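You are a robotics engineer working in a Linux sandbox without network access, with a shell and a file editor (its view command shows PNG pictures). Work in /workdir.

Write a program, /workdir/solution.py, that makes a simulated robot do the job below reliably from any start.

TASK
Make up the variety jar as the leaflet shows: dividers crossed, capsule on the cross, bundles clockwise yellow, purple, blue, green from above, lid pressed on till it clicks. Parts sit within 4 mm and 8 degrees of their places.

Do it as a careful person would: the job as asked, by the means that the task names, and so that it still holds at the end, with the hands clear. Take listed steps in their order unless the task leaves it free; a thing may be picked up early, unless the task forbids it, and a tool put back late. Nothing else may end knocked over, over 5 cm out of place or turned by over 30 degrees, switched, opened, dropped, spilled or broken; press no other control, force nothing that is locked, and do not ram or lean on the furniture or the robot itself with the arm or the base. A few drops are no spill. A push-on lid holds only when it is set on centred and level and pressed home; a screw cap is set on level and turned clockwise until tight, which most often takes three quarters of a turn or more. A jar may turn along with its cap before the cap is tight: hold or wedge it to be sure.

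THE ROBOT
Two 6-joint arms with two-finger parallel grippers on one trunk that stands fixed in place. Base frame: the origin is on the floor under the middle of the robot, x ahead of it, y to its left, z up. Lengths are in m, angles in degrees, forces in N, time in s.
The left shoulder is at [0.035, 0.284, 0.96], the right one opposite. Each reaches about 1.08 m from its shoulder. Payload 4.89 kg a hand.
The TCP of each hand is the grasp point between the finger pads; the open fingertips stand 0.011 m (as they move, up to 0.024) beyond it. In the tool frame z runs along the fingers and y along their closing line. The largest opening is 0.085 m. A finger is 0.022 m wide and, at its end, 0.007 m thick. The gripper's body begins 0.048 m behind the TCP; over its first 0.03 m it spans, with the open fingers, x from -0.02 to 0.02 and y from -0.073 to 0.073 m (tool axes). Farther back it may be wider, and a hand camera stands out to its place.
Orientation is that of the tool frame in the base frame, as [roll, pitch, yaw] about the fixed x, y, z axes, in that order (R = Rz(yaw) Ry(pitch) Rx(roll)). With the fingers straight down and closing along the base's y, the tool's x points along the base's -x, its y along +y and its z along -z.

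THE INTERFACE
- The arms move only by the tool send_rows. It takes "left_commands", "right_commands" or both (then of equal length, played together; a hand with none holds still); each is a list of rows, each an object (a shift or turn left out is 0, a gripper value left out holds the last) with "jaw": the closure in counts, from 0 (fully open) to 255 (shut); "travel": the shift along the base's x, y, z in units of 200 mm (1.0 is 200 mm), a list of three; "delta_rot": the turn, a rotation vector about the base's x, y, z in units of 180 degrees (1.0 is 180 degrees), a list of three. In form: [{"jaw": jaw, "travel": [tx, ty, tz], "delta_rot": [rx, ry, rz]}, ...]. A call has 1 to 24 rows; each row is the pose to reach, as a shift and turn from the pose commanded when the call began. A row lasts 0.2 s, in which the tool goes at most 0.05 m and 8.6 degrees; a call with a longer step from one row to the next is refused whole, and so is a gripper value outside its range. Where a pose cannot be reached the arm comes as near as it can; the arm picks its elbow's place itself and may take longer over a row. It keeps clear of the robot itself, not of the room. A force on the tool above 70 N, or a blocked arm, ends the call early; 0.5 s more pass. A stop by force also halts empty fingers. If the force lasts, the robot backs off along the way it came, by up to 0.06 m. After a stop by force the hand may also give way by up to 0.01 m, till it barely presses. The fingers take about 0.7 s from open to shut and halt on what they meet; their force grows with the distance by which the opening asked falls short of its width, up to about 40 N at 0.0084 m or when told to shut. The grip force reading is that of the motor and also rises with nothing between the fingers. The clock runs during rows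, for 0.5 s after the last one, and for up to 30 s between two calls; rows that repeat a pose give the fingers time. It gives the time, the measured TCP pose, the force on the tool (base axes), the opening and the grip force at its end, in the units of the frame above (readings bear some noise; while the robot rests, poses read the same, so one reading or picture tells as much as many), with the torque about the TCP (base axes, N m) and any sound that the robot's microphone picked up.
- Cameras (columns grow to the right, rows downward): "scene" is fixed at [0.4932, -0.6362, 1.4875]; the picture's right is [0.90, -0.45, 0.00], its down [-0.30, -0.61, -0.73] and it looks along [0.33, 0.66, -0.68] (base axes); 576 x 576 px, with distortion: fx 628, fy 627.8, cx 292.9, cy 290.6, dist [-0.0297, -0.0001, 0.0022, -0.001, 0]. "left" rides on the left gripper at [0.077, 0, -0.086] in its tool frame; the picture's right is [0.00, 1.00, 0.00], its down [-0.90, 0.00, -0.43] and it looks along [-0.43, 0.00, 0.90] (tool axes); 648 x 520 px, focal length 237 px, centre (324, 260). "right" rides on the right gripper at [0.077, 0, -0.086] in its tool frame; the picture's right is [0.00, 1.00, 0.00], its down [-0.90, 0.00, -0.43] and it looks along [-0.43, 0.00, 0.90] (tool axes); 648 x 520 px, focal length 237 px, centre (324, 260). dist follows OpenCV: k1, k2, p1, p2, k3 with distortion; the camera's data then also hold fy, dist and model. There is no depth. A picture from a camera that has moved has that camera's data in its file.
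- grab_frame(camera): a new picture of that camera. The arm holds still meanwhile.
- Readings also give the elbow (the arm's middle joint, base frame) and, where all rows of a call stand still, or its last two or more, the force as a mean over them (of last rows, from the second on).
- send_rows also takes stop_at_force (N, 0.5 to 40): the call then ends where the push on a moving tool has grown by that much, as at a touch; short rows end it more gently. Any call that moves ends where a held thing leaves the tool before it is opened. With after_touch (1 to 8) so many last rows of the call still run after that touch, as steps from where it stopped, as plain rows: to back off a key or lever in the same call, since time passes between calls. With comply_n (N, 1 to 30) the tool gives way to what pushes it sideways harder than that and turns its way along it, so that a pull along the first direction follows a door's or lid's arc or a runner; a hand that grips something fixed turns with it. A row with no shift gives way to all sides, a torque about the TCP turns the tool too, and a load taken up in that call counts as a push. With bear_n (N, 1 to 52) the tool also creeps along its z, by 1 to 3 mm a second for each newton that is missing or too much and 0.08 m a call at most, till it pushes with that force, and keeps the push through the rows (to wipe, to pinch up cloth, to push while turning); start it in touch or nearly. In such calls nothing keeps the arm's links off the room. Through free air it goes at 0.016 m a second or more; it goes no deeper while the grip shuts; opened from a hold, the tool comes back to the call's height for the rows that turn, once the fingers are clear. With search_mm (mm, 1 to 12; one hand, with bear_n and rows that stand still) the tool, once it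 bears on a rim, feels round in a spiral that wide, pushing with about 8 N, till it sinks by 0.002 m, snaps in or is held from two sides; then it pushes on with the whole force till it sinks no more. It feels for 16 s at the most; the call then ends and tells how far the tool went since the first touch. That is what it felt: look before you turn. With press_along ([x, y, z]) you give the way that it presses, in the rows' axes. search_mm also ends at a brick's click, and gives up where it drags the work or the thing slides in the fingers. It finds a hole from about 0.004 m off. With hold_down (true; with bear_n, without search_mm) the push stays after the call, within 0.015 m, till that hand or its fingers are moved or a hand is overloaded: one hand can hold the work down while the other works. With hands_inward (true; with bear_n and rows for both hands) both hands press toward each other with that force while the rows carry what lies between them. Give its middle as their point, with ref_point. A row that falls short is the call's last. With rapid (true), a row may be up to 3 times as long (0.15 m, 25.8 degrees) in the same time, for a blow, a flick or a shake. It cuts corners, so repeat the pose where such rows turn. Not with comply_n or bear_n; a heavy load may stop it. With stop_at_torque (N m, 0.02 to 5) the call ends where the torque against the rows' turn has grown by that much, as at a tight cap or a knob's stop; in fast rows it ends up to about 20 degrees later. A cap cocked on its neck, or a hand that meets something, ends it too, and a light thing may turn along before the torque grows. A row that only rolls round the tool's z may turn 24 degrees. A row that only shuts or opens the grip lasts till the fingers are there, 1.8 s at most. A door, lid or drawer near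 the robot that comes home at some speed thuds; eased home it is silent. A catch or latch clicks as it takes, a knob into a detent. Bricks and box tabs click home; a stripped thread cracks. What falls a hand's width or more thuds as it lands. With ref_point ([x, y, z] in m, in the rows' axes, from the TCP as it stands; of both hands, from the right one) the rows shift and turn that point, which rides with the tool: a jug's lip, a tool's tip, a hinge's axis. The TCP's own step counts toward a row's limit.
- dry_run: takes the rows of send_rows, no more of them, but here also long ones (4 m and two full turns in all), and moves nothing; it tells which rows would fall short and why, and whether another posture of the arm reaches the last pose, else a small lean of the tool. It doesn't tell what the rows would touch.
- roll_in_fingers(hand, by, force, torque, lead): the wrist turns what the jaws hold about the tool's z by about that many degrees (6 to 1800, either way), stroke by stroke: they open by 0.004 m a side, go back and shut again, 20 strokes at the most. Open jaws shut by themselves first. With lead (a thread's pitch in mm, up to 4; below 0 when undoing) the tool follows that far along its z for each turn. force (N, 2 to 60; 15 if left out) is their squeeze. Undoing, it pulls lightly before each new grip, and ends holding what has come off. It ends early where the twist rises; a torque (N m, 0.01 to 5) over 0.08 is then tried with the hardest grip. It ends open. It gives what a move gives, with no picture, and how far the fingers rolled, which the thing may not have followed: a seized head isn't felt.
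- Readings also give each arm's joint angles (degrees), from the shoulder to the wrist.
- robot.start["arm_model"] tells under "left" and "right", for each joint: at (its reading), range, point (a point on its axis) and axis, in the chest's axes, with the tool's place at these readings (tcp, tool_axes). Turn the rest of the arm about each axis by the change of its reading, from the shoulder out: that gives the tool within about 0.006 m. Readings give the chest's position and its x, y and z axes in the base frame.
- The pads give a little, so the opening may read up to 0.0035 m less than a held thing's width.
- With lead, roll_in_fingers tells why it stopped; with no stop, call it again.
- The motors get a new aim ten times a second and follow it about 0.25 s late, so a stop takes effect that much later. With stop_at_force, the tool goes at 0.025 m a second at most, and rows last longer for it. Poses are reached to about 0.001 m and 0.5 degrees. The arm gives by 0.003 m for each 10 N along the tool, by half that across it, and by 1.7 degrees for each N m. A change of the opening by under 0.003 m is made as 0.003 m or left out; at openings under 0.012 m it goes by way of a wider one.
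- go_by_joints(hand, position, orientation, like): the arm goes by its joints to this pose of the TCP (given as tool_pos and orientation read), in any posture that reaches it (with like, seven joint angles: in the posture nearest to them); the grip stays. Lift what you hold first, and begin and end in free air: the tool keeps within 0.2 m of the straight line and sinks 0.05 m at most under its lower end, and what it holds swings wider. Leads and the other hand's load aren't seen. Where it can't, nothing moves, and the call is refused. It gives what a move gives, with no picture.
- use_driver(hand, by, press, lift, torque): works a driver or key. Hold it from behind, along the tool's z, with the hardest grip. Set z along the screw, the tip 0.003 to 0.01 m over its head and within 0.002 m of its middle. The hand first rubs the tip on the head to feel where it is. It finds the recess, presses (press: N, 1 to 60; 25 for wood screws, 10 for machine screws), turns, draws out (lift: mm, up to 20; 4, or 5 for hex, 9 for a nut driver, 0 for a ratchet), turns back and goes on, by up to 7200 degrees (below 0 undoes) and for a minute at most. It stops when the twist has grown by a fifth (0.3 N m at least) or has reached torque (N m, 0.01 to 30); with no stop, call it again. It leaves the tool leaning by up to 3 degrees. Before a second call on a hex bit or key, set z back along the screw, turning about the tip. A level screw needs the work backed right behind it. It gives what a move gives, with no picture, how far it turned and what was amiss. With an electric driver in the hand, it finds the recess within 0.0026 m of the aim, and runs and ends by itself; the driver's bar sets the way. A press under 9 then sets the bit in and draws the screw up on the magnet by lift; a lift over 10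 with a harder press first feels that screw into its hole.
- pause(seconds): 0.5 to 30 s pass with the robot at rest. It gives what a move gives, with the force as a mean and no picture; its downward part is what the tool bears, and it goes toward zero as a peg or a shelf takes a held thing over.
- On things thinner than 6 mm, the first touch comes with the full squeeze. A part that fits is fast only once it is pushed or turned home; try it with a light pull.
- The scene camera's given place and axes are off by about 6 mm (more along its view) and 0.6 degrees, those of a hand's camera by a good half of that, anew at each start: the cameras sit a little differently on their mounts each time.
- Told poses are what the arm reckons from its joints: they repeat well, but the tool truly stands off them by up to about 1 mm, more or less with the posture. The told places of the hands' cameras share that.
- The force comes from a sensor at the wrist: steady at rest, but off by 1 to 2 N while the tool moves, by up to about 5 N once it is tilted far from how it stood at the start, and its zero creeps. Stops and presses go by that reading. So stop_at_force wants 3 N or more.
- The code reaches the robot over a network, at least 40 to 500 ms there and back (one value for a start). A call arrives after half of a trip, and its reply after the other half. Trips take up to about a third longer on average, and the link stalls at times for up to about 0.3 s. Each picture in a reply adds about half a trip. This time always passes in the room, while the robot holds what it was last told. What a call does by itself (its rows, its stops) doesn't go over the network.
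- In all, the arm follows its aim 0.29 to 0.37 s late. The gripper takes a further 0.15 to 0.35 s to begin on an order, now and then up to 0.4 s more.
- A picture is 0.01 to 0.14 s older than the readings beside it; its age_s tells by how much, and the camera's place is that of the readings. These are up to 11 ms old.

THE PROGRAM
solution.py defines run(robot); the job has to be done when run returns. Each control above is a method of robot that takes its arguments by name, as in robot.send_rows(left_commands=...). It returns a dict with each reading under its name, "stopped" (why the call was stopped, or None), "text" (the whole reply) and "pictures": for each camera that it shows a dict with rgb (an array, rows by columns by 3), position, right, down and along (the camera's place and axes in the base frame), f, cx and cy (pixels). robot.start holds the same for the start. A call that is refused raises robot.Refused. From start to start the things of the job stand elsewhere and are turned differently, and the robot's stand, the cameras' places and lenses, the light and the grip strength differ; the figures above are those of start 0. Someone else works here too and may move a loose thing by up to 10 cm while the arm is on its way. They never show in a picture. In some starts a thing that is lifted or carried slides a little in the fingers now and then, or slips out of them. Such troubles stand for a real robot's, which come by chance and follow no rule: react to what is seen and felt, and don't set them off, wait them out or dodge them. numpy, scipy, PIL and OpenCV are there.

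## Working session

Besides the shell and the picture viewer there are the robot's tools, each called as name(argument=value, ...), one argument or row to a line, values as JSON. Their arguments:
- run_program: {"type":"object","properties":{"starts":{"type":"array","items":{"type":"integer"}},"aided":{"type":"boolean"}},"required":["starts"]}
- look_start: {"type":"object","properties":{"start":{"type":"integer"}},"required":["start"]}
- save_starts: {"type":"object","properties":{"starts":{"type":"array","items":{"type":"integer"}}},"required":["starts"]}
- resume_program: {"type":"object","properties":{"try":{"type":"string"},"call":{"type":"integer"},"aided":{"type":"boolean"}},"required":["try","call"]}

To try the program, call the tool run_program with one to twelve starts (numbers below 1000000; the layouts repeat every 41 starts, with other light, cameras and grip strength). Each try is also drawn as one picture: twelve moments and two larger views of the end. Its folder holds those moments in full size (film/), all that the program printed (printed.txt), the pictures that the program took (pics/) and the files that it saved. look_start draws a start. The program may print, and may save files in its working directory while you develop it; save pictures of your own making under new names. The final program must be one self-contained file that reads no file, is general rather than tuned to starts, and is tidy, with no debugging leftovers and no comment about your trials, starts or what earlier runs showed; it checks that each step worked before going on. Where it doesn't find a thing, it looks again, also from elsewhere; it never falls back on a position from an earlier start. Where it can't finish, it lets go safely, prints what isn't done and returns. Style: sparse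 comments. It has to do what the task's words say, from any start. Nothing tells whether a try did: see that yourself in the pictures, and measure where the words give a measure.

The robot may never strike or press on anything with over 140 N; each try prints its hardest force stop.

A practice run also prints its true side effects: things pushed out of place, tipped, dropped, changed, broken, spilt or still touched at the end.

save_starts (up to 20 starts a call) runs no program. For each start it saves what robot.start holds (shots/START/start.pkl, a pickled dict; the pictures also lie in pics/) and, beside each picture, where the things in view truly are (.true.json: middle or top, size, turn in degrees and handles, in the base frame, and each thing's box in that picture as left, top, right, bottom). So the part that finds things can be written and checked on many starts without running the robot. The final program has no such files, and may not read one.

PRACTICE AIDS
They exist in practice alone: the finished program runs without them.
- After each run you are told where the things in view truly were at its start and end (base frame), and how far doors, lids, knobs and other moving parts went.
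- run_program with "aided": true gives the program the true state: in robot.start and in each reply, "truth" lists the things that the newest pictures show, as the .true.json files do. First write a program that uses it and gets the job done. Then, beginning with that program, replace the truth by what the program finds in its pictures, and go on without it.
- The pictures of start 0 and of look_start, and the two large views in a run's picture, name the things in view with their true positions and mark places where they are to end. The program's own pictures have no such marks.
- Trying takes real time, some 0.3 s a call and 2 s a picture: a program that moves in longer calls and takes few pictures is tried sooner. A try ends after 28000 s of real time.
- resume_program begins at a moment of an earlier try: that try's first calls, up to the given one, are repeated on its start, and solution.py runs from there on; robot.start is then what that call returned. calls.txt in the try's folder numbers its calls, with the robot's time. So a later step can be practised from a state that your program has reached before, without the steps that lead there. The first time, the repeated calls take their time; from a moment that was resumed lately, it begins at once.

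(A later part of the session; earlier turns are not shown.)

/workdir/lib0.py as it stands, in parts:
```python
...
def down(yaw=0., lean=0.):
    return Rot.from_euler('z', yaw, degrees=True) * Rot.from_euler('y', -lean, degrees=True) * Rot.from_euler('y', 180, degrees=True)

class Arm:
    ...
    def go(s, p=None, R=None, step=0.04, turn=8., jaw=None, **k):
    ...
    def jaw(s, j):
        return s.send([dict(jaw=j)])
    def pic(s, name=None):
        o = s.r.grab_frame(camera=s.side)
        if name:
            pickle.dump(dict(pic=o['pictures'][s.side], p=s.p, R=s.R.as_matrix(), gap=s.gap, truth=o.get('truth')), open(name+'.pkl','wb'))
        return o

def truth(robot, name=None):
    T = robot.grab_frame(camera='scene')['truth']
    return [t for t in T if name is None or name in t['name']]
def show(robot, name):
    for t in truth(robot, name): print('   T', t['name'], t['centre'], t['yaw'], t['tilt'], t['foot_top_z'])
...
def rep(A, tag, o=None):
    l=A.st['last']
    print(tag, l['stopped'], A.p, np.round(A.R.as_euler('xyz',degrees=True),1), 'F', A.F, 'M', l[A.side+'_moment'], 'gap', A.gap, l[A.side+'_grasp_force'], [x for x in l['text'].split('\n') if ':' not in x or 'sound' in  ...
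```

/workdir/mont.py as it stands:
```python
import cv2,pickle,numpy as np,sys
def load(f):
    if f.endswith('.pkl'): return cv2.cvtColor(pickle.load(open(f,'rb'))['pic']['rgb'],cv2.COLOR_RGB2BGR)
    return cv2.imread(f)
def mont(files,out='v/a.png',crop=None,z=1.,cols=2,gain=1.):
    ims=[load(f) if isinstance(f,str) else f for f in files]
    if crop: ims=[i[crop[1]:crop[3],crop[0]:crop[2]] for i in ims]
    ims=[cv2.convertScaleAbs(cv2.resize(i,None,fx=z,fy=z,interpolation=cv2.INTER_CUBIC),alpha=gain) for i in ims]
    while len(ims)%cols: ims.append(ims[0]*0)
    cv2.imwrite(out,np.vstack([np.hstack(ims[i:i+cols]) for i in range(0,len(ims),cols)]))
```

run_program(
  starts=[0,2,3,4,5],
  aided=true,
)

```text
start 0: the program ran to its end; ended at 48 s after 43 calls; force stops 0; side effects: gj card1 is still touched; picture: runs/008_start0/film.png
truly, at the start (base frame, m): slotted divider middle [0.807, 0.26, 0.798], turned -68.0 degrees; slotted divider middle [0.862, 0.282, 0.798], turned -68.0 degrees; drying capsule middle [0.799, -0.052, 0.752], turned 126.0 degrees; small bundle middle [0.85, -0.297, 0.799], turned -73.0 degrees; small bundle middle [0.726, -0.267, 0.799], turned -61.0 degrees; small bundle middle [0.773, -0.344, 0.799], turned -49.0 degrees; small bundle middle [0.803, -0.22, 0.799], turned -37.0 degrees; knobbed copper lid middle [0.754, 0.448, 0.757], turned 8.0 degrees; variety jar middle [0.775, 0.03, 0.817], turned -90.0 degrees; bundle tray middle [0.788, -0.282, 0.748], turned -58.0 degrees
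truly, at the end (base frame, m): slotted divider middle [0.769, 0.034, 0.805], turned -95.0 degrees; slotted divider middle [0.778, 0.035, 0.855], turned 0.0 degrees; drying capsule middle [0.799, -0.052, 0.752], turned 126.0 degrees; small bundle middle [0.85, -0.297, 0.799], turned -73.0 degrees; small bundle middle [0.726, -0.267, 0.799], turned -61.0 degrees; small bundle middle [0.773, -0.344, 0.799], turned -49.0 degrees; small bundle middle [0.803, -0.22, 0.799], turned -37.0 degrees; knobbed copper lid middle [0.754, 0.448, 0.757], turned 8.0 degrees; variety jar middle [0.776, 0.033, 0.818], turned -90.0 degrees; divider stand middle [0.837, 0.272, 0.755], turned -68.0 degrees; leaflet middle [1.082, -0.01, 0.873], turned -81.0 degrees; bundle tray middle [0.788, -0.282, 0.748], turned -58.0 degrees
R s 0.0
set [([0.773, 0.03, 0.8], -90.0, 1), ([0.775, 0.03, 0.817], -90.0, 0)] [0.7707 0.03   0.8588] [0.3 0.  0.7] True
free [([0.767, 0.03, 0.8], -90.0, 8), ([0.775, 0.03, 0.817], -90.0, 0)] [0.7711 0.0298 1.0086] [ 0.3 -0.2 -0.5] False
a [([0.767, 0.03, 0.8], -90.0, 9), ([0.776, 0.03, 0.873], 0.0, 180), ([0.775, 0.03, 0.817], -90.0, 0)] [0.7756 0.0301 0.9247] [ 0.  -0.3  0.3] False
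side [([0.767, 0.034, 0.801], -94.0, 10), ([0.775, 0.035, 0.874], 0.0, 179), ([0.774, 0.033, 0.818], -91.0, 1)] [0.7745 0.0352 0.9255] [ 0.3 -2.1  0.8] False
side [([0.768, 0.034, 0.801], -92.0, 9), ([0.776, 0.035, 0.863], 0.0, 179), ([0.775, 0.033, 0.818], -90.0, 1)] [0.7755 0.0359 0.915 ] [-0.2 -2.2  1.4] False
 - [([0.765, 0.034, 0.802], -94.0, 9), ([0.773, 0.035, 0.863], 0.0, 179), ([0.773, 0.033, 0.819], -91.0, 2)] [0.7723 0.0359 0.9154] [ 1.2 -2.6  1.8] False
 + [([0.769, 0.034, 0.802], -92.0, 6), ([0.778, 0.035, 0.862], 0.0, 180), ([0.776, 0.033, 0.818], -90.0, 1)] [0.7772 0.0349 0.914 ] [-1.5 -1.9  1. ] False
 - [([0.765, 0.034, 0.803], -96.0, 6), ([0.773, 0.035, 0.863], 0.0, 179), ([0.774, 0.033, 0.818], -91.0, 1)] [0.7724 0.0359 0.9155] [ 0.6 -1.9  0. ] False
 + [([0.769, 0.034, 0.802], -93.0, 6), ([0.778, 0.035, 0.863], 0.0, 180), ([0.776, 0.033, 0.819], -90.0, 2)] [0.7774 0.0353 0.915 ] [-1.1 -1.9  0.6] False
 - [([0.765, 0.035, 0.802], -97.0, 6), ([0.774, 0.036, 0.863], 0.0, 179), ([0.775, 0.033, 0.818], -91.0, 1)] [0.7728 0.0359 0.915 ] [ 0.1 -1.5 -0.6] False
 + [([0.769, 0.034, 0.802], -94.0, 5), ([0.778, 0.035, 0.863], 0.0, 180), ([0.776, 0.033, 0.818], -90.0, 1)] [0.7769 0.0354 0.9146] [-0.8 -1.7 -0.3] False
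down [([0.769, 0.034, 0.805], -95.0, 5), ([0.778, 0.035, 0.855], 0.0, 180), ([0.776, 0.033, 0.818], -90.0, 1)] [0.7766 0.0345 0.9072] [-0.6 -2.1  0.3] True

start 2: the program ran to its end; ended at 64 s after 63 calls; force stops 0; side effects: gj card0 is still touched; gj card1 is still touched; picture: runs/008_start2/film.png
truly, at the start (base frame, m): slotted divider middle [0.825, 0.289, 0.798], turned -114.0 degrees; slotted divider middle [0.88, 0.265, 0.798], turned -114.0 degrees; drying capsule middle [0.907, 0.021, 0.752], turned 67.0 degrees; small bundle middle [0.838, -0.222, 0.799], turned -79.0 degrees; small bundle middle [0.718, -0.181, 0.799], turned -67.0 degrees; small bundle middle [0.758, -0.262, 0.799], turned -55.0 degrees; small bundle middle [0.798, -0.141, 0.799], turned -43.0 degrees; knobbed copper lid middle [0.686, 0.18, 0.757], turned 73.0 degrees; bundle tray middle [0.778, -0.201, 0.748], turned -64.0 degrees; variety jar middle [0.775, 0.03, 0.817], turned -90.0 degrees
truly, at the end (base frame, m): slotted divider middle [0.779, 0.03, 0.8], turned -90.0 degrees; slotted divider middle [0.779, 0.03, 0.824], turned 0.0 degrees; drying capsule middle [0.907, 0.021, 0.752], turned 67.0 degrees; small bundle middle [0.838, -0.222, 0.799], turned -79.0 degrees; small bundle middle [0.718, -0.181, 0.799], turned -67.0 degrees; small bundle middle [0.758, -0.262, 0.799], turned -55.0 degrees; small bundle middle [0.798, -0.141, 0.799], turned -43.0 degrees; knobbed copper lid middle [0.686, 0.18, 0.757], turned 73.0 degrees; variety jar middle [0.777, 0.03, 0.817], turned -90.0 degrees; bundle tray middle [0.778, -0.201, 0.748], turned -64.0 degrees; divider stand middle [0.854, 0.276, 0.755], turned -114.0 degrees; leaflet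 middle [1.099, 0.107, 0.873], turned -71.0 degrees
0, 180), ([0.777, 0.03, 0.817], -89.0, 0)] [0.7787 0.0308 0.8924] [-0.9 -0.4  0. ] False
down [([0.778, 0.03, 0.799], -90.0, 11), ([0.779, 0.03, 0.841], 0.0, 180), ([0.777, 0.03, 0.817], -89.0, 0)] [0.7788 0.0304 0.8922] [-0.6 -0.4  0.6] True
 - [([0.771, 0.029, 0.8], -90.0, 11), ([0.771, 0.029, 0.842], 0.0, 180), ([0.773, 0.03, 0.817], -89.0, 0)] [0.7709 0.0292 0.8934] [ 0.1  0.6 -0.5] False
 + [([0.778, 0.03, 0.8], -90.0, 7), ([0.779, 0.03, 0.842], 0.0, 180), ([0.777, 0.03, 0.817], -89.0, 0)] [0.7792 0.0298 0.893 ] [-0.9 -0.5 -0.4] False
down [([0.779, 0.03, 0.8], -90.0, 7), ([0.779, 0.03, 0.841], 0.0, 180), ([0.777, 0.03, 0.817], -89.0, 0)] [0.779  0.0301 0.8916] [-0.4 -0.3  0. ] True
 - [([0.771, 0.03, 0.8], -90.0, 8), ([0.771, 0.03, 0.842], 0.0, 180), ([0.773, 0.03, 0.817], -89.0, 0)] [0.7707 0.0305 0.8922] [ 1.   0.2 -0.5] False
 + [([0.779, 0.03, 0.8], -92.0, 6), ([0.779, 0.03, 0.841], 0.0, 180), ([0.777, 0.03, 0.817], -89.0, 0)] [0.7795 0.0298 0.8926] [-1.3  0.3 -0.3] False
down [([0.779, 0.03, 0.8], -91.0, 6), ([0.779, 0.03, 0.84], 0.0, 180), ([0.777, 0.03, 0.817], -89.0, 0)] [0.7793 0.0301 0.8914] [-0.6  0.2  0. ] True
 - [([0.771, 0.03, 0.8], -90.0, 8), ([0.771, 0.03, 0.841], 0.0, 180), ([0.773, 0.03, 0.817], -90.0, 0)] [0.7709 0.0301 0.8922] [ 0.4 -0.2 -0.7] False
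 + [([0.778, 0.03, 0.8], -91.0, 4), ([0.779, 0.03, 0.841], 0.0, 180), ([0.776, 0.03, 0.817], -90.0, 0)] [0.7784 0.0298 0.8925] [-0.7 -0.2 -0.3] False
down [([0.779, 0.03, 0.8], -90.0, 3), ([0.779, 0.03, 0.837], 0.0, 180), ([0.777, 0.03, 0.817], -90.0, 0)] [0.7792 0.03   0.888 ] [-0.2 -0.2 -0.4] True
 - [([0.771, 0.03, 0.8], -90.0, 4), ([0.771, 0.03, 0.838], 0.0, 180), ([0.773, 0.03, 0.817], -90.0, 0)] [0.7708 0.0299 0.889 ] [ 0.1  0.2 -0.4] False
 + [([0.779, 0.03, 0.8], -91.0, 0), ([0.779, 0.03, 0.837], 0.0, 180), ([0.777, 0.03, 0.817], -90.0, 0)] [0.779  0.0296 0.889 ] [-1.1 -0.2 -0.5] False
down [([0.779, 0.03, 0.8], -91.0, 0), ([0.779, 0.03, 0.824], 0.0, 180), ([0.777, 0.03, 0.817], -90.0, 0)] [0.7787 0.0299 0.8746] [-0.2 -0.1  1.5] True
 - [([0.771, 0.03, 0.8], -90.0, 1), ([0.772, 0.03, 0.825], 0.0, 180), ([0.773, 0.03, 0.817], -90.0, 0)] [0.7713 0.0301 0.8756] [ 0.7  0.1 -0.1] False
 + [([0.779, 0.03, 0.8], -90.0, 2), ([0.779, 0.03, 0.824], 0.0, 179), ([0.777, 0.03, 0.817], -90.0, 0)] [0.7791 0.0297 0.8756] [-0.4  0.4 -0.1] False
down [([0.779, 0.03, 0.8], -90.0, 2), ([0.779, 0.03, 0.824], 0.0, 179), ([0.777, 0.03, 0.817], -90.0, 0)] [0.7793 0.03   0.8747] [-0.6 -0.1  0.5] True

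start 3: the program ran to its end; ended at 68 s after 43 calls; force stops 0; side effects: gj card1 is still touched; picture: runs/008_start3/film.png
truly, at the start (base frame, m): slotted divider middle [0.69, 0.347, 0.798], turned -120.0 degrees; slotted divider middle [0.742, 0.317, 0.798], turned -120.0 degrees; drying capsule middle [0.922, -0.037, 0.752], turned -6.0 degrees; small bundle middle [0.932, -0.347, 0.799], turned -95.0 degrees; small bundle middle [0.828, -0.273, 0.799], turned -83.0 degrees; small bundle middle [0.843, -0.362, 0.799], turned -71.0 degrees; small bundle middle [0.917, -0.258, 0.799], turned -59.0 degrees; knobbed copper lid middle [0.914, 0.413, 0.757], turned 89.0 degrees; divider stand middle [0.716, 0.332, 0.755], turned -120.0 degrees; variety jar middle [0.775, 0.03, 0.817], turned -90.0 degrees
truly, at the end (base frame, m): slotted divider middle [0.694, 0.344, 0.798], turned -120.0 degrees; slotted divider middle [0.776, 0.036, 0.8], turned 0.0 degrees; drying capsule middle [0.922, -0.037, 0.752], turned -6.0 degrees; small bundle middle [0.932, -0.347, 0.799], turned -95.0 degrees; small bundle middle [0.828, -0.273, 0.799], turned -83.0 degrees; small bundle middle [0.843, -0.362, 0.799], turned -71.0 degrees; small bundle middle [0.917, -0.258, 0.799], turned -59.0 degrees; knobbed copper lid middle [0.914, 0.413, 0.757], turned 89.0 degrees; variety jar middle [0.777, 0.031, 0.817], turned -89.0 degrees; divider stand middle [0.716, 0.332, 0.755], turned -120.0 degrees; leaflet middle [1.106, 0.082, 0.873], turned -77.0 degrees; bundle tray middle [0.88, -0.31, 0.748], turned -80.0 degrees
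R s 0.003
set [([0.775, 0.03, 0.817], -90.0, 0)] [0.7737 0.0304 0.8535] [-0.6 -0.4  0.3] False
free [([0.775, 0.03, 0.817], -90.0, 0)] [0.7738 0.0305 1.0033] [ 0.1 -0.3  0.4] False
a [([0.776, 0.031, 0.873], 0.0, 180), ([0.775, 0.03, 0.817], -90.0, 0)] [0.775  0.0301 0.9246] [ 0.3 -0.4 -0.1] False
side [([0.775, 0.036, 0.873], 0.0, 180), ([0.775, 0.03, 0.817], -90.0, 0)] [0.774  0.0353 0.9251] [-0.8 -0.3  0.6] False
side [([0.776, 0.036, 0.863], 0.0, 180), ([0.775, 0.03, 0.817], -90.0, 0)] [0.7754 0.0355 0.915 ] [-0.1 -0.1  0.5] False
 - [([0.773, 0.037, 0.864], 0.0, 180), ([0.775, 0.03, 0.817], -90.0, 0)] [0.7722 0.0356 0.9156] [-0.4 -0.4  0.1] False
 + [([0.779, 0.036, 0.863], 0.0, 180), ([0.777, 0.03, 0.817], -90.0, 0)] [0.7777 0.0352 0.9148] [-1.2 -0.2  0.2] False
 - [([0.774, 0.036, 0.863], 0.0, 179), ([0.775, 0.03, 0.817], -90.0, 0)] [0.7726 0.0355 0.9148] [-0.2  0.   0.2] False
 + [([0.778, 0.036, 0.863], 0.0, 180), ([0.777, 0.031, 0.817], -90.0, 0)] [0.7778 0.0356 0.9148] [-1.3 -0.5  0.2] False
 - [([0.773, 0.036, 0.864], 0.0, 180), ([0.774, 0.031, 0.817], -90.0, 0)] [0.7719 0.0359 0.9153] [-0.1  0.   0. ] False
 + [([0.778, 0.036, 0.863], 0.0, 180), ([0.777, 0.031, 0.817], -89.0, 0)] [0.7779 0.0354 0.9152] [-0.5 -0.4  0.5] False
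down [([0.776, 0.036, 0.8], 0.0, 180), ([0.777, 0.031, 0.817], -89.0, 0)] [0.7758 0.0355 0.8519] [-0.2 -0.4  0.8] True

start 4: the program ran to its end; ended at 75 s after 63 calls; force stops 0; side effects: gj card0 is still touched; gj card1 is still touched; picture: runs/008_start4/film.png
truly, at the start (base frame, m): slotted divider middle [0.794, 0.17, 0.798], turned -72.0 degrees; slotted divider middle [0.851, 0.189, 0.798], turned -72.0 degrees; drying capsule middle [0.676, -0.069, 0.752], turned 3.0 degrees; small bundle middle [0.949, -0.352, 0.799], turned -112.0 degrees; small bundle middle [0.871, -0.252, 0.799], turned -100.0 degrees; small bundle middle [0.859, -0.341, 0.799], turned -88.0 degrees; small bundle middle [0.96, -0.263, 0.799], turned -76.0 degrees; knobbed copper lid middle [0.864, 0.528, 0.757], turned 128.0 degrees; variety jar middle [0.775, 0.03, 0.817], turned -90.0 degrees
truly, at the end (base frame, m): slotted divider middle [0.777, 0.03, 0.8], turned -90.0 degrees; slotted divider middle [0.778, 0.03, 0.823], turned 0.0 degrees; drying capsule middle [0.676, -0.069, 0.752], turned 3.0 degrees; small bundle middle [0.949, -0.352, 0.799], turned -112.0 degrees; small bundle middle [0.871, -0.252, 0.799], turned -100.0 degrees; small bundle middle [0.859, -0.341, 0.799], turned -88.0 degrees; small bundle middle [0.96, -0.263, 0.799], turned -76.0 degrees; knobbed copper lid middle [0.864, 0.528, 0.757], turned 128.0 degrees; variety jar middle [0.776, 0.03, 0.817], turned -90.0 degrees; divider stand middle [0.824, 0.18, 0.755], turned -72.0 degrees; leaflet middle [1.05, 0.142, 0.873], turned -92.0 degrees; bundle tray middle [0.91, -0.302, 0.748], turned -97.0 degrees
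.0, 180), ([0.776, 0.03, 0.817], -90.0, 0)] [0.7785 0.0302 0.8938] [-0.4  0.2 -0.3] False
down [([0.777, 0.03, 0.799], -89.0, 11), ([0.778, 0.03, 0.841], 0.0, 180), ([0.776, 0.03, 0.817], -90.0, 0)] [0.7786 0.0302 0.8927] [0.  0.1 0. ] True
 - [([0.771, 0.031, 0.799], -90.0, 12), ([0.771, 0.03, 0.842], 0.0, 180), ([0.773, 0.03, 0.817], -90.0, 0)] [0.7718 0.0302 0.8935] [ 1.5  0.  -0.7] False
 + [([0.776, 0.03, 0.8], -91.0, 11), ([0.777, 0.03, 0.842], 0.0, 180), ([0.775, 0.03, 0.817], -90.0, 0)] [0.7778 0.0298 0.8939] [-0.2  0.3 -0.8] False
down [([0.777, 0.03, 0.799], -91.0, 12), ([0.777, 0.03, 0.841], 0.0, 180), ([0.775, 0.03, 0.817], -90.0, 0)] [0.7779 0.03   0.8929] [0.2 0.4 0.8] True
 - [([0.771, 0.03, 0.799], -90.0, 15), ([0.771, 0.03, 0.842], 0.0, 180), ([0.773, 0.03, 0.817], -90.0, 0)] [0.7717 0.0298 0.8937] [ 0.8  0.  -0.6] False
 + [([0.777, 0.03, 0.8], -90.0, 11), ([0.778, 0.03, 0.842], 0.0, 180), ([0.776, 0.03, 0.817], -90.0, 0)] [0.7788 0.03   0.894 ] [ 0.2  0.  -0.7] False
down [([0.777, 0.03, 0.8], -90.0, 11), ([0.778, 0.03, 0.841], 0.0, 180), ([0.776, 0.03, 0.817], -90.0, 0)] [0.7787 0.0299 0.8925] [0.  0.  0.7] True
 - [([0.77, 0.03, 0.8], -90.0, 12), ([0.771, 0.03, 0.842], 0.0, 180), ([0.773, 0.03, 0.817], -90.0, 0)] [0.7714 0.0301 0.8934] [ 1.6 -0.3 -0.5] False
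 + [([0.777, 0.029, 0.8], -90.0, 8), ([0.778, 0.03, 0.842], 0.0, 180), ([0.775, 0.03, 0.817], -90.0, 0)] [0.7785 0.0299 0.8936] [-0.3 -0.2 -0.4] False
down [([0.777, 0.03, 0.8], -90.0, 8), ([0.778, 0.03, 0.84], 0.0, 180), ([0.776, 0.03, 0.817], -90.0, 0)] [0.7786 0.0301 0.8919] [ 0.   0.  -0.3] True
 - [([0.771, 0.03, 0.8], -90.0, 8), ([0.771, 0.03, 0.841], 0.0, 180), ([0.773, 0.03, 0.817], -90.0, 0)] [0.771  0.0301 0.8928] [ 1.5  0.9 -0.4] False
 + [([0.777, 0.03, 0.8], -90.0, 4), ([0.778, 0.03, 0.841], 0.0, 180), ([0.776, 0.03, 0.817], -90.0, 0)] [0.7787 0.03   0.8927] [-0.4  0.2 -0.3] False
down [([0.777, 0.03, 0.8], -90.0, 4), ([0.778, 0.03, 0.837], 0.0, 180), ([0.776, 0.03, 0.817], -90.0, 0)] [0.7788 0.0298 0.8882] [-0.3  0.4 -0.1] True
 - [([0.771, 0.03, 0.8], -90.0, 4), ([0.771, 0.03, 0.839], 0.0, 180), ([0.773, 0.03, 0.817], -89.0, 0)] [0.7716 0.03   0.8903] [ 1.2  0.4 -0.7] False
 + [([0.777, 0.03, 0.8], -90.0, 0), ([0.777, 0.03, 0.837], 0.0, 180), ([0.776, 0.03, 0.817], -90.0, 0)] [0.7784 0.0299 0.8887] [-0.2 -0.1 -0.2] False
down [([0.777, 0.03, 0.8], -90.0, 0), ([0.778, 0.03, 0.823], 0.0, 180), ([0.776, 0.03, 0.817], -90.0, 0)] [0.7785 0.0298 0.8744] [0.8 0.  1.8] True

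start 5: the program ran to its end; ended at 57 s after 39 calls; force stops 0; side effects: gj card1 is still touched; picture: runs/008_start5/film.png
truly, at the start (base frame, m): slotted divider middle [0.696, 0.285, 0.798], turned -86.0 degrees; slotted divider middle [0.756, 0.289, 0.798], turned -86.0 degrees; drying capsule middle [0.724, 0.158, 0.752], turned 40.0 degrees; small bundle middle [0.808, -0.409, 0.799], turned -104.0 degrees; small bundle middle [0.716, -0.321, 0.799], turned -92.0 degrees; small bundle middle [0.718, -0.411, 0.799], turned -80.0 degrees; small bundle middle [0.806, -0.319, 0.799], turned -68.0 degrees; knobbed copper lid middle [0.705, 0.542, 0.757], turned 148.0 degrees; bundle tray middle [0.762, -0.365, 0.748], turned -89.0 degrees; variety jar middle [0.775, 0.03, 0.817], turned -90.0 degrees; divider stand middle [0.726, 0.287, 0.755], turned -86.0 degrees
truly, at the end (base frame, m): slotted divider middle [0.77, 0.035, 0.806], turned -90.0 degrees; slotted divider middle [0.777, 0.037, 0.862], turned 0.0 degrees; drying capsule middle [0.724, 0.158, 0.752], turned 40.0 degrees; small bundle middle [0.808, -0.409, 0.799], turned -104.0 degrees; small bundle middle [0.716, -0.321, 0.799], turned -92.0 degrees; small bundle middle [0.718, -0.411, 0.799], turned -80.0 degrees; small bundle middle [0.806, -0.319, 0.799], turned -68.0 degrees; knobbed copper lid middle [0.705, 0.542, 0.757], turned 148.0 degrees; variety jar middle [0.775, 0.035, 0.82], turned -90.0 degrees; divider stand middle [0.728, 0.287, 0.755], turned -86.0 degrees; leaflet middle [1.089, -0.01, 0.873], turned -88.0 degrees; bundle tray middle [0.762, -0.365, 0.748], turned -89.0 degrees
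P s 0.0
set [([0.773, 0.029, 0.8], -90.0, 2), ([0.775, 0.03, 0.817], -90.0, 0)] [0.7711 0.0295 0.859 ] [0.7 0.3 1.3] True
free [([0.768, 0.03, 0.8], -89.0, 9), ([0.775, 0.03, 0.817], -90.0, 0)] [0.7713 0.0296 1.0083] [ 0.2  0.1 -0.3] False
a [([0.768, 0.031, 0.8], -90.0, 9), ([0.777, 0.031, 0.874], 0.0, 180), ([0.775, 0.031, 0.817], -90.0, 0)] [0.7753 0.0303 0.9256] [ 0.7 -0.1  0. ] False
side [([0.768, 0.033, 0.801], -93.0, 11), ([0.776, 0.035, 0.872], 0.0, 179), ([0.774, 0.033, 0.818], -91.0, 1)] [0.7744 0.0357 0.9238] [ 0.4 -1.1  0. ] False
side [([0.769, 0.034, 0.801], -92.0, 10), ([0.777, 0.035, 0.864], 0.0, 179), ([0.775, 0.033, 0.818], -90.0, 1)] [0.7752 0.0354 0.9154] [ 0.2 -1.4  0.6] False
side [([0.769, 0.034, 0.801], -92.0, 10), ([0.776, 0.036, 0.863], 0.0, 179), ([0.775, 0.034, 0.819], -90.0, 2)] [0.7748 0.0367 0.9148] [ 0.6 -1.7  1.4] False
side [([0.769, 0.035, 0.817], -90.0, 10), ([0.776, 0.037, 0.878], 0.0, 179), ([0.775, 0.034, 0.819], -90.0, 2)] [0.7753 0.0373 0.9299] [ 0.5 -1.2 -0.6] False
side [([0.768, 0.035, 0.803], -91.0, 10), ([0.776, 0.037, 0.864], 0.0, 178), ([0.775, 0.035, 0.82], -90.0, 3)] [0.7747 0.0381 0.9154] [ 1.2 -2.2  0.6] False
side [([0.769, 0.036, 0.816], -89.0, 10), ([0.777, 0.038, 0.878], 0.0, 178), ([0.775, 0.035, 0.82], -90.0, 3)] [0.7754 0.0392 0.9293] [ 0.4 -2.1  0.1] False
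down [([0.77, 0.035, 0.806], -90.0, 9), ([0.777, 0.037, 0.862], 0.0, 178), ([0.775, 0.035, 0.82], -90.0, 3)] [0.7757 0.0383 0.9133] [ 0.8 -1.4 -0.5] True
```

```bash
cd /workdir; cat lib0.py > solution.py; cat >> solution.py <<'E'

def run(robot):
    st = dict(last=robot.start)
    L, R = Arm(robot,'left',st), Arm(robot,'right',st)
    J = np.array([0.777,0.03,0])
    def sh(tag='',A=L,P=J):
        T=truth(robot)
        t=[t for t in T if abs(t['centre'][1]-P[1])<0.05 and abs(t['centre'][0]-P[0])<0.05]
        print(tag, [(x['name'][-6:],x['centre'],x['yaw'],x['tilt']) for x in t], A.p, A.F, A.gap, bool(st['last']['stopped']))
    L.jaw(215); sh('open')
    L.go(L.p+[0,0,0.05]); sh('up')
    L.go([J[0]+0.077,J[1],0.92],down(0),jaw=0); L.pic('x0')
    L.go([0.7,0.3,1.05])
    # bundle shape
    B=np.array([0.718,-0.181,0])
    R.go([B[0],B[1],0.95],down(20),jaw=90)
    for tip in (0.004,0.008,0.014,0.022,0.035,0.05):
        R.go([B[0],B[1],0.854-tip+0.023],down(20)); R.jaw(255); print(tip,R.gap,R.st['last']['right_grasp_force']); 
        if tip in (0.008,0.035): R.pic(f'x{int(tip*1000)}')
        R.jaw(90)
    sh('b',R,B)
    for yaw in (38,56):
        R.go([B[0],B[1],0.854-0.01+0.023],down(yaw)); R.jaw(255); print(yaw,R.gap); R.jaw(90)
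    sh('b',R,B)
    R.go([B[0],B[1],0.91],down(20)); R.jaw(255); R.go([B[0],B[1],0.85],stop_at_force=3); sh('top',R,B)
    R.go([B[0],B[1],1.0])
    # capsule
    C=np.array([0.907,0.021,0])
    R.go([C[0]-0.04,C[1]-0.04,1.0],down(10,15),jaw=140)
    R.go([C[0]-0.02,C[1]-0.02,0.9],down(0,15)); R.pic('y0')
    R.go([C[0]-0.03,C[1],0.9],down(-90,0)); rep(R,'c')
    R.go([0.7,-0.3,1.05],down(0))
    K=np.array([0.686,0.18,0])
    L.go([K[0],K[1],1.0],down(0),jaw=110)
    for z in (0.792,0.785,0.778,0.772):
        L.go([K[0],K[1],z],down(0),stop_at_force=5); L.jaw(255); rep(L,z); L.jaw(110)
    L.go([K[0],K[1],0.778]); L.jaw(255)
    L.go([K[0],K[1],1.0]); L.pic('z0'); sh('lid',L,K)
    L.go([J[0],J[1],1.0]); L.go([J[0],J[1],0.935]); L.pic('z1')
    R.go([J[0]-0.02,J[1]-0.15,0.99],down(90,60),jaw=0); R.pic('z2')
    o=L.go([J[0],J[1],0.89],stop_at_force=4); sh('on'); print(o['text'])
    for f in (10,20,30,40):
        o=L.go([J[0],J[1],0.89],stop_at_force=f); print(f,o['text'].split('\n')[0],[x for x in o['text'].split('\n') if 'left_' not in x and 'right_' not in x and 'chest' not in x],o.keys()); sh('press')
    R.pic('z3')
    o=L.go(L.p+[0,0,0.006]); sh('pull')
E
```

```text
(no output)
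```

resume_program(
  try="008_start2",
  call=63,
  aided=true,
)

```text
start 2: the program ran to its end; ended at 174 s after 82 calls; force stops 0; side effects: gj lid is still touched; picture: runs/009_start2/film.png
truly, at the start (base frame, m): slotted divider middle [0.825, 0.289, 0.798], turned -114.0 degrees; slotted divider middle [0.88, 0.265, 0.798], turned -114.0 degrees; drying capsule middle [0.907, 0.021, 0.752], turned 67.0 degrees; small bundle middle [0.838, -0.222, 0.799], turned -79.0 degrees; small bundle middle [0.718, -0.181, 0.799], turned -67.0 degrees; small bundle middle [0.758, -0.262, 0.799], turned -55.0 degrees; small bundle middle [0.798, -0.141, 0.799], turned -43.0 degrees; knobbed copper lid middle [0.686, 0.18, 0.757], turned 73.0 degrees; bundle tray middle [0.778, -0.201, 0.748], turned -64.0 degrees; variety jar middle [0.775, 0.03, 0.817], turned -90.0 degrees
truly, at the end (base frame, m): slotted divider middle [0.778, 0.031, 0.8], turned -89.0 degrees; slotted divider middle [0.778, 0.031, 0.8], turned 1.0 degrees; drying capsule middle [0.907, 0.021, 0.752], turned 67.0 degrees; small bundle middle [0.838, -0.222, 0.799], turned -79.0 degrees; small bundle middle [0.718, -0.181, 0.799], turned -66.0 degrees; small bundle middle [0.758, -0.262, 0.799], turned -55.0 degrees; small bundle middle [0.798, -0.141, 0.799], turned -43.0 degrees; knobbed copper lid middle [0.777, 0.03, 0.894], turned 73.0 degrees; variety jar middle [0.777, 0.03, 0.817], turned -90.0 degrees; bundle tray middle [0.778, -0.201, 0.748], turned -64.0 degrees; divider stand middle [0.854, 0.276, 0.755], turned -114.0 degrees; leaflet middle [1.099, 0.107, 0.873], turned -71.0 degrees
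nded pose now lies on the row's line, as far along as the tool got"] dict_keys(['stopped', 'text', 't', 'left_tool_pos', 'left_orientation', 'left_force', 'left_moment', 'left_finger_gap', 'left_grasp_force', 'left_joint angles', 'left_elbow', 'right_tool_pos', 'right_orientation', 'right_force', 'right_moment', 'right_finger_gap', 'right_grasp_force', 'right_joint angles', 'right_elbow', "left joints allow a turn about the tool's z of", 'chest position', 'chest axes', 'stopped in row 1 (left hand)', 'truth', 'pictures'])
press [('ivider', [0.778, 0.031, 0.801], -90.0, 0), ('ivider', [0.778, 0.031, 0.801], 0.0, 179), ('er lid', [0.778, 0.03, 0.894], 73.0, 0), ('ty jar', [0.777, 0.03, 0.817], -90.0, 0)] [0.7775 0.0297 0.9154] [-0.1  0.5  1. ] 0.0255 True
30 t: 171.0 ['t: 171.0', "left joints allow a turn about the tool's z of: [190.0, -150.0]"] dict_keys(['stopped', 'text', 't', 'left_tool_pos', 'left_orientation', 'left_force', 'left_moment', 'left_finger_gap', 'left_grasp_force', 'left_joint angles', 'left_elbow', 'right_tool_pos', 'right_orientation', 'right_force', 'right_moment', 'right_finger_gap', 'right_grasp_force', 'right_joint angles', 'right_elbow', "left joints allow a turn about the tool's z of", 'chest position', 'chest axes', 'truth', 'pictures'])
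press [('ivider', [0.778, 0.031, 0.8], -89.0, 0), ('ivider', [0.778, 0.031, 0.8], 0.0, 180), ('er lid', [0.777, 0.03, 0.894], 73.0, 0), ('ty jar', [0.777, 0.03, 0.817], -90.0, 0)] [0.7777 0.0298 0.9045] [-1.6  1.3 26.9] 0.0252 False
40 t: 172.4 ['t: 172.4', "left joints allow a turn about the tool's z of: [190.0, -150.0]"] dict_keys(['stopped', 'text', 't', 'left_tool_pos', 'left_orientation', 'left_force', 'left_moment', 'left_finger_gap', 'left_grasp_force', 'left_joint angles', 'left_elbow', 'right_tool_pos', 'right_orientation', 'right_force', 'right_moment', 'right_finger_gap', 'right_grasp_force', 'right_joint angles', 'right_elbow', "left joints allow a turn about the tool's z of", 'chest position', 'chest axes', 'truth', 'pictures'])
press [('ivider', [0.778, 0.031, 0.8], -89.0, 0), ('ivider', [0.778, 0.031, 0.8], 1.0, 180), ('er lid', [0.777, 0.03, 0.894], 73.0, 0), ('ty jar', [0.777, 0.03, 0.817], -90.0, 0)] [0.7779 0.0297 0.9024] [-2.6  2.1 49.6] 0.0252 False
pull [('ivider', [0.778, 0.031, 0.8], -89.0, 0), ('ivider', [0.778, 0.031, 0.8], 1.0, 180), ('er lid', [0.777, 0.03, 0.894], 73.0, 0), ('ty jar', [0.777, 0.03, 0.817], -90.0, 0)] [0.7778 0.0297 0.9024] [-0.9  1.1 39. ] 0.0252 False
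```

```bash
cd /workdir; d=$(ls -d runs/* | tail -1); cut -c1-420 $d/printed.txt;  python3 -c "
from mont import *
d='$d/'
mont([d+f'{i}.pkl' for i in ['x0','x8','y0','z0','z2','z3']],'v/a.png',(100,20,548,400),1.45,3,gain=1.3)
"
```

```text
open [('ivider', [0.778, 0.031, 0.8], -90.0, 0), ('ivider', [0.778, 0.032, 0.8], 0.0, 180), ('ty jar', [0.777, 0.03, 0.817], -90.0, 0)] [0.7793 0.03   0.8749] [-0.2  0.1  0.4] 0.0129 False
up [('ivider', [0.778, 0.031, 0.8], -90.0, 0), ('ivider', [0.778, 0.031, 0.8], 0.0, 180), ('ty jar', [0.777, 0.03, 0.817], -90.0, 0)] [0.7791 0.03   0.9251] [-0.3  0.  -1.4] 0.0129 False
0.004 0.0381 39.4
0.008 0.0381 40.0
0.014 0.0381 39.8
0.022 0.0381 39.9
0.035 0.0381 38.9
0.05 0.0381 40.3
b [('bundle', [0.718, -0.181, 0.799], -66.0, 0)] [ 0.718  -0.1808  0.8271] [-0.1 -0.4  0.3] 0.0551 False
38 0.0377
56 0.0371
b [('bundle', [0.718, -0.181, 0.799], -66.0, 0)] [ 0.7179 -0.1809  0.8671] [0.8 0.5 0.1] 0.0551 False
top [('bundle', [0.718, -0.181, 0.799], -66.0, 0)] [ 0.718  -0.1811  0.8779] [0.2 0.3 1.6] 0.0 True
c None [0.8808 0.011  0.9003] [176.7   6.7 129.9] F [-0.3  0.6  1.3] M [-0.07, -0.03, -0.01] gap 0.0388 0.1 []
0.792 None [0.6861 0.1799 0.7919] [-1.796e+02  1.000e-01  1.797e+02] F [-0.3  0.2  0.2] M [-0.03, -0.04, 0.02] gap 0.0245 39.6 []
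0.785 None [0.6861 0.1798 0.785 ] [ 179.9    0.  -179.8] F [0.2 0.1 0.3] M [-0.03, 0.02, 0.01] gap 0.0255 39.8 []
0.778 None [0.686  0.181  0.7782] [ 179.9    0.  -179.9] F [0.  0.1 0.6] M [-0.02, -0.03, 0.01] gap 0.0255 39.7 []
0.772 None [0.6861 0.1789 0.772 ] [ 179.9    0.  -179.9] F [0.1 0.8 0.5] M [-0.08, 0.03, 0.01] gap 0.0255 39.8 []
lid [('er lid', [0.687, 0.18, 0.978], 73.0, 0)] [0.6858 0.1797 0.9994] [-0.1 -0.2 -1.1] 0.0255 False
on [('ivider', [0.778, 0.031, 0.8], -90.0, 0), ('ivider', [0.778, 0.031, 0.8], 0.0, 180), ('er lid', [0.778, 0.03, 0.895], 73.0, 0), ('ty jar', [0.777, 0.03, 0.817], -90.0, 0)] [0.777  0.03   0.9167] [-0.4  0.1  1.4] 0.0255 True
t: 166.1
left_tool_pos: [0.777, 0.03, 0.9167]
left_orientation: [179.9, -0.1, -179.9]
left_force: [-0.4, 0.1, 1.4]
left_moment: [0.01, 0.1, 0.03]
left_finger_gap: 0.0255
left_grasp_force: 40.0
left_joint angles: [19.1, 49.2, 0.0, 52.4, 101.5, 90.1, 19.2]
left_elbow: [0.3621, 0.3079, 1.2381]
right_tool_pos: [0.757, -0.1202, 0.9899]
right_orientation: [179.9, 60.1, -90.4]
right_force: [0.9, 0.9, -2.8]
right_moment: [0.28, 0.05, 0.04]
right_finger_gap: 0.0853
right_grasp_force: 0.0
right_joint angles: [-3.6, 35.2, 0.0, 83.2, 112.6, 30.1, -96.7]
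right_elbow: [0.305, -0.4279, 1.3069]
left joints allow a turn about the tool's z of: [190.0, -150.0]
chest position: [-0.0003, -0.0, 0.9599]
chest axes: [[1.0, 0.0, 0.0001], [0.0, 1.0, 0.0], [-0.0001, 0.0, 1.0]]
stopped in row 2 (left hand): the force on the tool changed by as much as was asked; the commanded pose now lies on the row's line, as far along as the tool got
10 t: 167.5 ['t: 167.5', "left joints allow a turn about the tool's z of: [190.0, -150.0]", 'heard: snap', "stopped in row 1 (left hand): the force on the tool changed by as much as was asked; the commanded pose now lies on the row's line, as far along as the tool got"] dict_keys(['stopped', 'text', 't', 'left_tool_pos', 'left_orientation', 'left_force', 'left_moment', 'left_finger_gap', 'left_grasp_force', 'left_joi
press [('ivider', [0.778, 0.031, 0.801], -90.0, 0), ('ivider', [0.778, 0.031, 0.801], 0.0, 179), ('er lid', [0.778, 0.03, 0.894], 73.0, 0), ('ty jar', [0.777, 0.03, 0.817], -90.0, 0)] [0.7772 0.03   0.9156] [0.1 0.3 0. ] 0.0255 True
20 t: 169.1 ['t: 169.1', "left joints allow a turn about the tool's z of: [190.0, -150.0]", "stopped in row 1 (left hand): the force on the tool changed by as much as was asked; the commanded pose now lies on the row's line, as far along as the tool got"] dict_keys(['stopped', 'text', 't', 'left_tool_pos', 'left_orientation', 'left_force', 'left_moment', 'left_finger_gap', 'left_grasp_force', 'left_joint angles', 'le
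press [('ivider', [0.778, 0.031, 0.801], -90.0, 0), ('ivider', [0.778, 0.031, 0.801], 0.0, 179), ('er lid', [0.778, 0.03, 0.894], 73.0, 0), ('ty jar', [0.777, 0.03, 0.817], -90.0, 0)] [0.7775 0.0297 0.9154] [-0.1  0.5  1. ] 0.0255 True
30 t: 171.0 ['t: 171.0', "left joints allow a turn about the tool's z of: [190.0, -150.0]"] dict_keys(['stopped', 'text', 't', 'left_tool_pos', 'left_orientation', 'left_force', 'left_moment', 'left_finger_gap', 'left_grasp_force', 'left_joint angles', 'left_elbow', 'right_tool_pos', 'right_orientation', 'right_force', 'right_moment', 'right_finger_gap', 'right_grasp_force', 'right_joint angles', 'right_elbow', "left
press [('ivider', [0.778, 0.031, 0.8], -89.0, 0), ('ivider', [0.778, 0.031, 0.8], 0.0, 180), ('er lid', [0.777, 0.03, 0.894], 73.0, 0), ('ty jar', [0.777, 0.03, 0.817], -90.0, 0)] [0.7777 0.0298 0.9045] [-1.6  1.3 26.9] 0.0252 False
40 t: 172.4 ['t: 172.4', "left joints allow a turn about the tool's z of: [190.0, -150.0]"] dict_keys(['stopped', 'text', 't', 'left_tool_pos', 'left_orientation', 'left_force', 'left_moment', 'left_finger_gap', 'left_grasp_force', 'left_joint angles', 'left_elbow', 'right_tool_pos', 'right_orientation', 'right_force', 'right_moment', 'right_finger_gap', 'right_grasp_force', 'right_joint angles', 'right_elbow', "left
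press [('ivider', [0.778, 0.031, 0.8], -89.0, 0), ('ivider', [0.778, 0.031, 0.8], 1.0, 180), ('er lid', [0.777, 0.03, 0.894], 73.0, 0), ('ty jar', [0.777, 0.03, 0.817], -90.0, 0)] [0.7779 0.0297 0.9024] [-2.6  2.1 49.6] 0.0252 False
pull [('ivider', [0.778, 0.031, 0.8], -89.0, 0), ('ivider', [0.778, 0.031, 0.8], 1.0, 180), ('er lid', [0.777, 0.03, 0.894], 73.0, 0), ('ty jar', [0.777, 0.03, 0.817], -90.0, 0)] [0.7778 0.0297 0.9024] [-0.9  1.1 39. ] 0.0252 False
```

View /workdir/v/a.png

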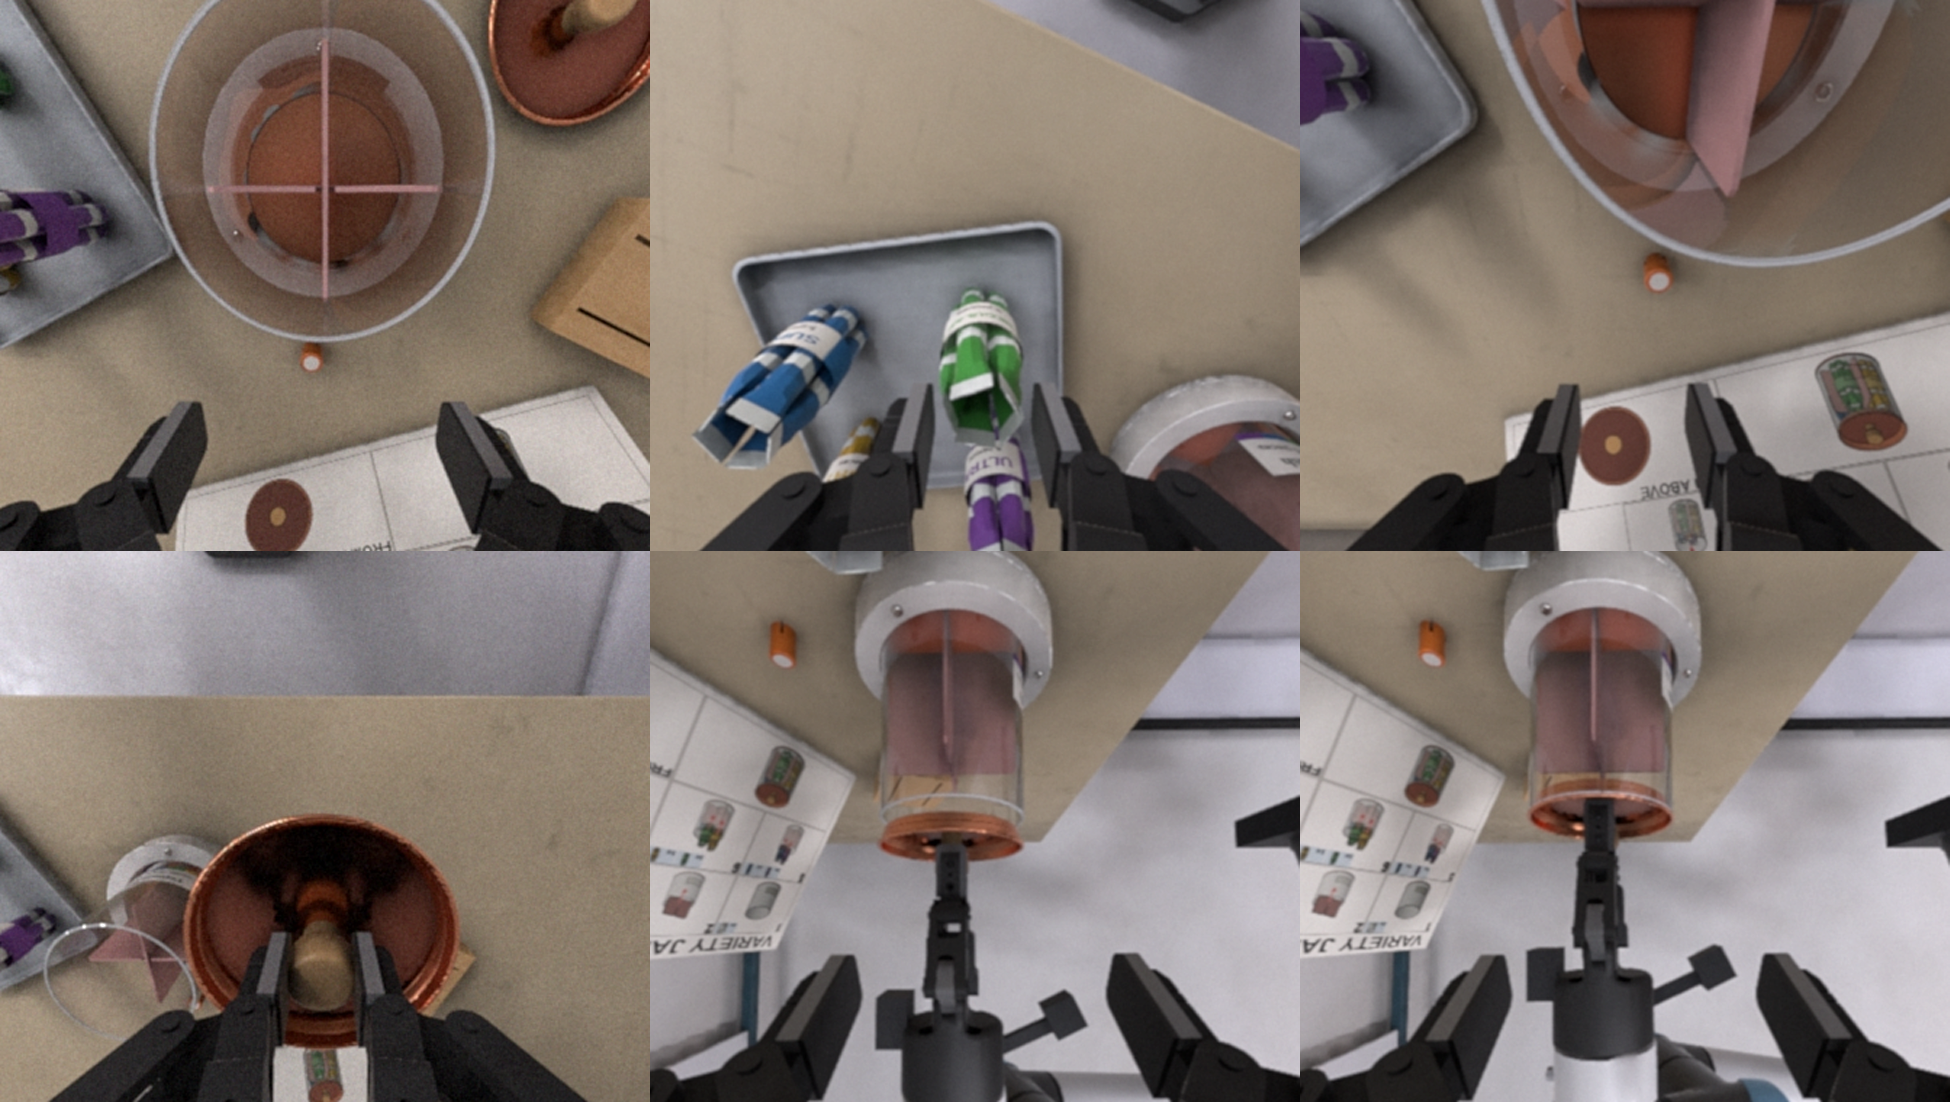

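```bash
cd /workdir; cat lib0.py > solution.py; cat >> solution.py <<'E'

def run(robot):
    st = dict(last=robot.start)
    L, R = Arm(robot,'left',st), Arm(robot,'right',st)
    T = robot.start['truth']
    c=[t for t in T if 'caps' in t['name']][0]; C=np.array(c['centre']); print(c)
    R.go([0.6,-0.45,1.0])
    L.go([C[0]+0.077,C[1],0.9],down(0)); 
    L.go([C[0]+0.05,C[1],0.775],down(0)); L.pic('q0')
    L.go([C[0],C[1],0.80],down(0)); L.pic('q1')
    L.go([C[0],C[1],0.80],down(c['yaw']+90 if c['yaw']<0 else c['yaw']-90),jaw=150); L.go([C[0],C[1],0.778]); L.jaw(255); rep(L,'grip'); L.pic('q2')
    L.go([C[0],C[1],1.0]); L.pic('q3')
    P=np.array([0.62,0.0,1.05])
    Rl=Rot.from_matrix(np.array([[0,0,1.],[-1,0,0],[0,-1,0]]).T)
    L.go([0.62,0.15,1.05],down(-90)); L.go(P,down(-90,90)); rep(L,'L'); show(robot,'caps')
    for i,(d,dz,le) in enumerate([(0.04,0.06,70),(0.02,0.05,65)]):
        R.go([0.62,-0.25,1.1],down(90,le)); R.go(P+[0,-0.04-d,dz],down(90,le)); rep(R,'R'); R.pic(f'q{4+i}')
    R.go([0.62,-0.25,1.1],down(90,30))
    L.go(P+[0,0.0,0.0],down(-90,0)); 
    R.go([0.62,-0.25,1.1],down(90,70)); R.go([0.62,0.0-0.03,1.12-0.06],down(90,90)) if False else None
    R.go([0.62,-0.06,1.09],down(90,70)); R.pic('q6')
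    R.go([0.62,-0.3,1.1],down(90,0))
    L.go([0.6,0.3,1.1],down(0))
    le=[t for t in truth(robot) if 'leaf' in t['name']]
    if le:
        le=le[0]; a=np.radians(le['yaw']); e=np.array([np.cos(a),np.sin(a),0]); f=np.array([-e[1],e[0],0])
        u=0.49*f+[0,0,0.872]; n=-0.872*f+[0,0,0.49]
        for i,(x,b) in enumerate([(0.155,0.14),(0.06,0.14)]):
            R.go([0.8,-0.2,1.1],down(le['yaw']+90,55))
            R.go(np.array(le['centre'])+x*e+b*u+0.03*n,down(le['yaw']+90,55)); rep(R,'leaf'); R.pic(f'q{7+i}')
E
```

```text
(no output)
```

run_program(
  starts=[10],
  aided=true,
)

```text
start 10: the program ran to its end; ended at 49 s after 29 calls; force stops 2, the hardest at 77 N; side effects: gj jar tipped; picture: runs/010_start10/film.png
truly, at the start (base frame, m): slotted divider middle [0.839, 0.229, 0.798], turned -88.0 degrees; slotted divider middle [0.899, 0.231, 0.798], turned -88.0 degrees; drying capsule middle [0.669, 0.161, 0.752], turned -50.0 degrees; small bundle middle [0.804, -0.206, 0.799], turned -84.0 degrees; small bundle middle [0.687, -0.155, 0.799], turned -72.0 degrees; small bundle middle [0.72, -0.239, 0.799], turned -60.0 degrees; small bundle middle [0.771, -0.123, 0.799], turned -48.0 degrees; knobbed copper lid middle [0.695, 0.426, 0.757], turned -132.0 degrees; variety jar middle [0.775, 0.08, 0.817], turned -90.0 degrees; divider stand middle [0.869, 0.23, 0.755], turned -88.0 degrees; bundle tray middle [0.746, -0.181, 0.748], turned -69.0 degrees
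truly, at the end (base frame, m): slotted divider middle [0.839, 0.229, 0.798], turned -88.0 degrees; slotted divider middle [0.899, 0.231, 0.798], turned -88.0 degrees; drying capsule middle [0.669, 0.161, 0.752], turned -50.0 degrees; small bundle middle [0.804, -0.206, 0.799], turned -84.0 degrees; small bundle middle [0.687, -0.155, 0.799], turned -72.0 degrees; small bundle middle [0.72, -0.239, 0.799], turned -60.0 degrees; small bundle middle [0.771, -0.123, 0.799], turned -48.0 degrees; knobbed copper lid middle [0.695, 0.426, 0.757], turned -132.0 degrees; variety jar middle [0.75, 0.337, 0.803], turned 13.0 degrees; bundle tray middle [0.746, -0.181, 0.748], turned -69.0 degrees; divider stand middle [0.869, 0.23, 0.755], turned -88.0 degrees
{'name': 'drying capsule', 'centre': [0.669, 0.161, 0.752], 'size': [0.018, 0.018, 0.024], 'yaw': -50.0, 'tilt': 0, 'foot_top_z': [0.74, 0.764]}
grip None [0.681  0.1566 0.8157] [-170.4    3.  -141.7] F [ 3.2 -3.8  5. ] M [-0.25, -0.49, -0.07] gap 0.0564 28.7 []
L None [0.6201 0.0034 1.0504] [173.2  87.4  83.5] F [0.1 0.4 0.8] M [0.11, 0.02, -0.04] gap 0.0 23.7 []
   T drying capsule [0.669, 0.161, 0.752] -50.0 0 [0.74, 0.764]
R None [ 0.6194 -0.0797  1.11  ] [-179.8   70.   -89.4] F [-1.6 -2.8  0.2] M [-0.04, -0.04, -0.24] gap 0.0851 0.0 []
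R None [ 0.6205 -0.0595  1.1004] [180.  65. -90.] F [-1.2 -2.3  0.4] M [-0.06, -0.05, -0.18] gap 0.0851 0.1 []
```

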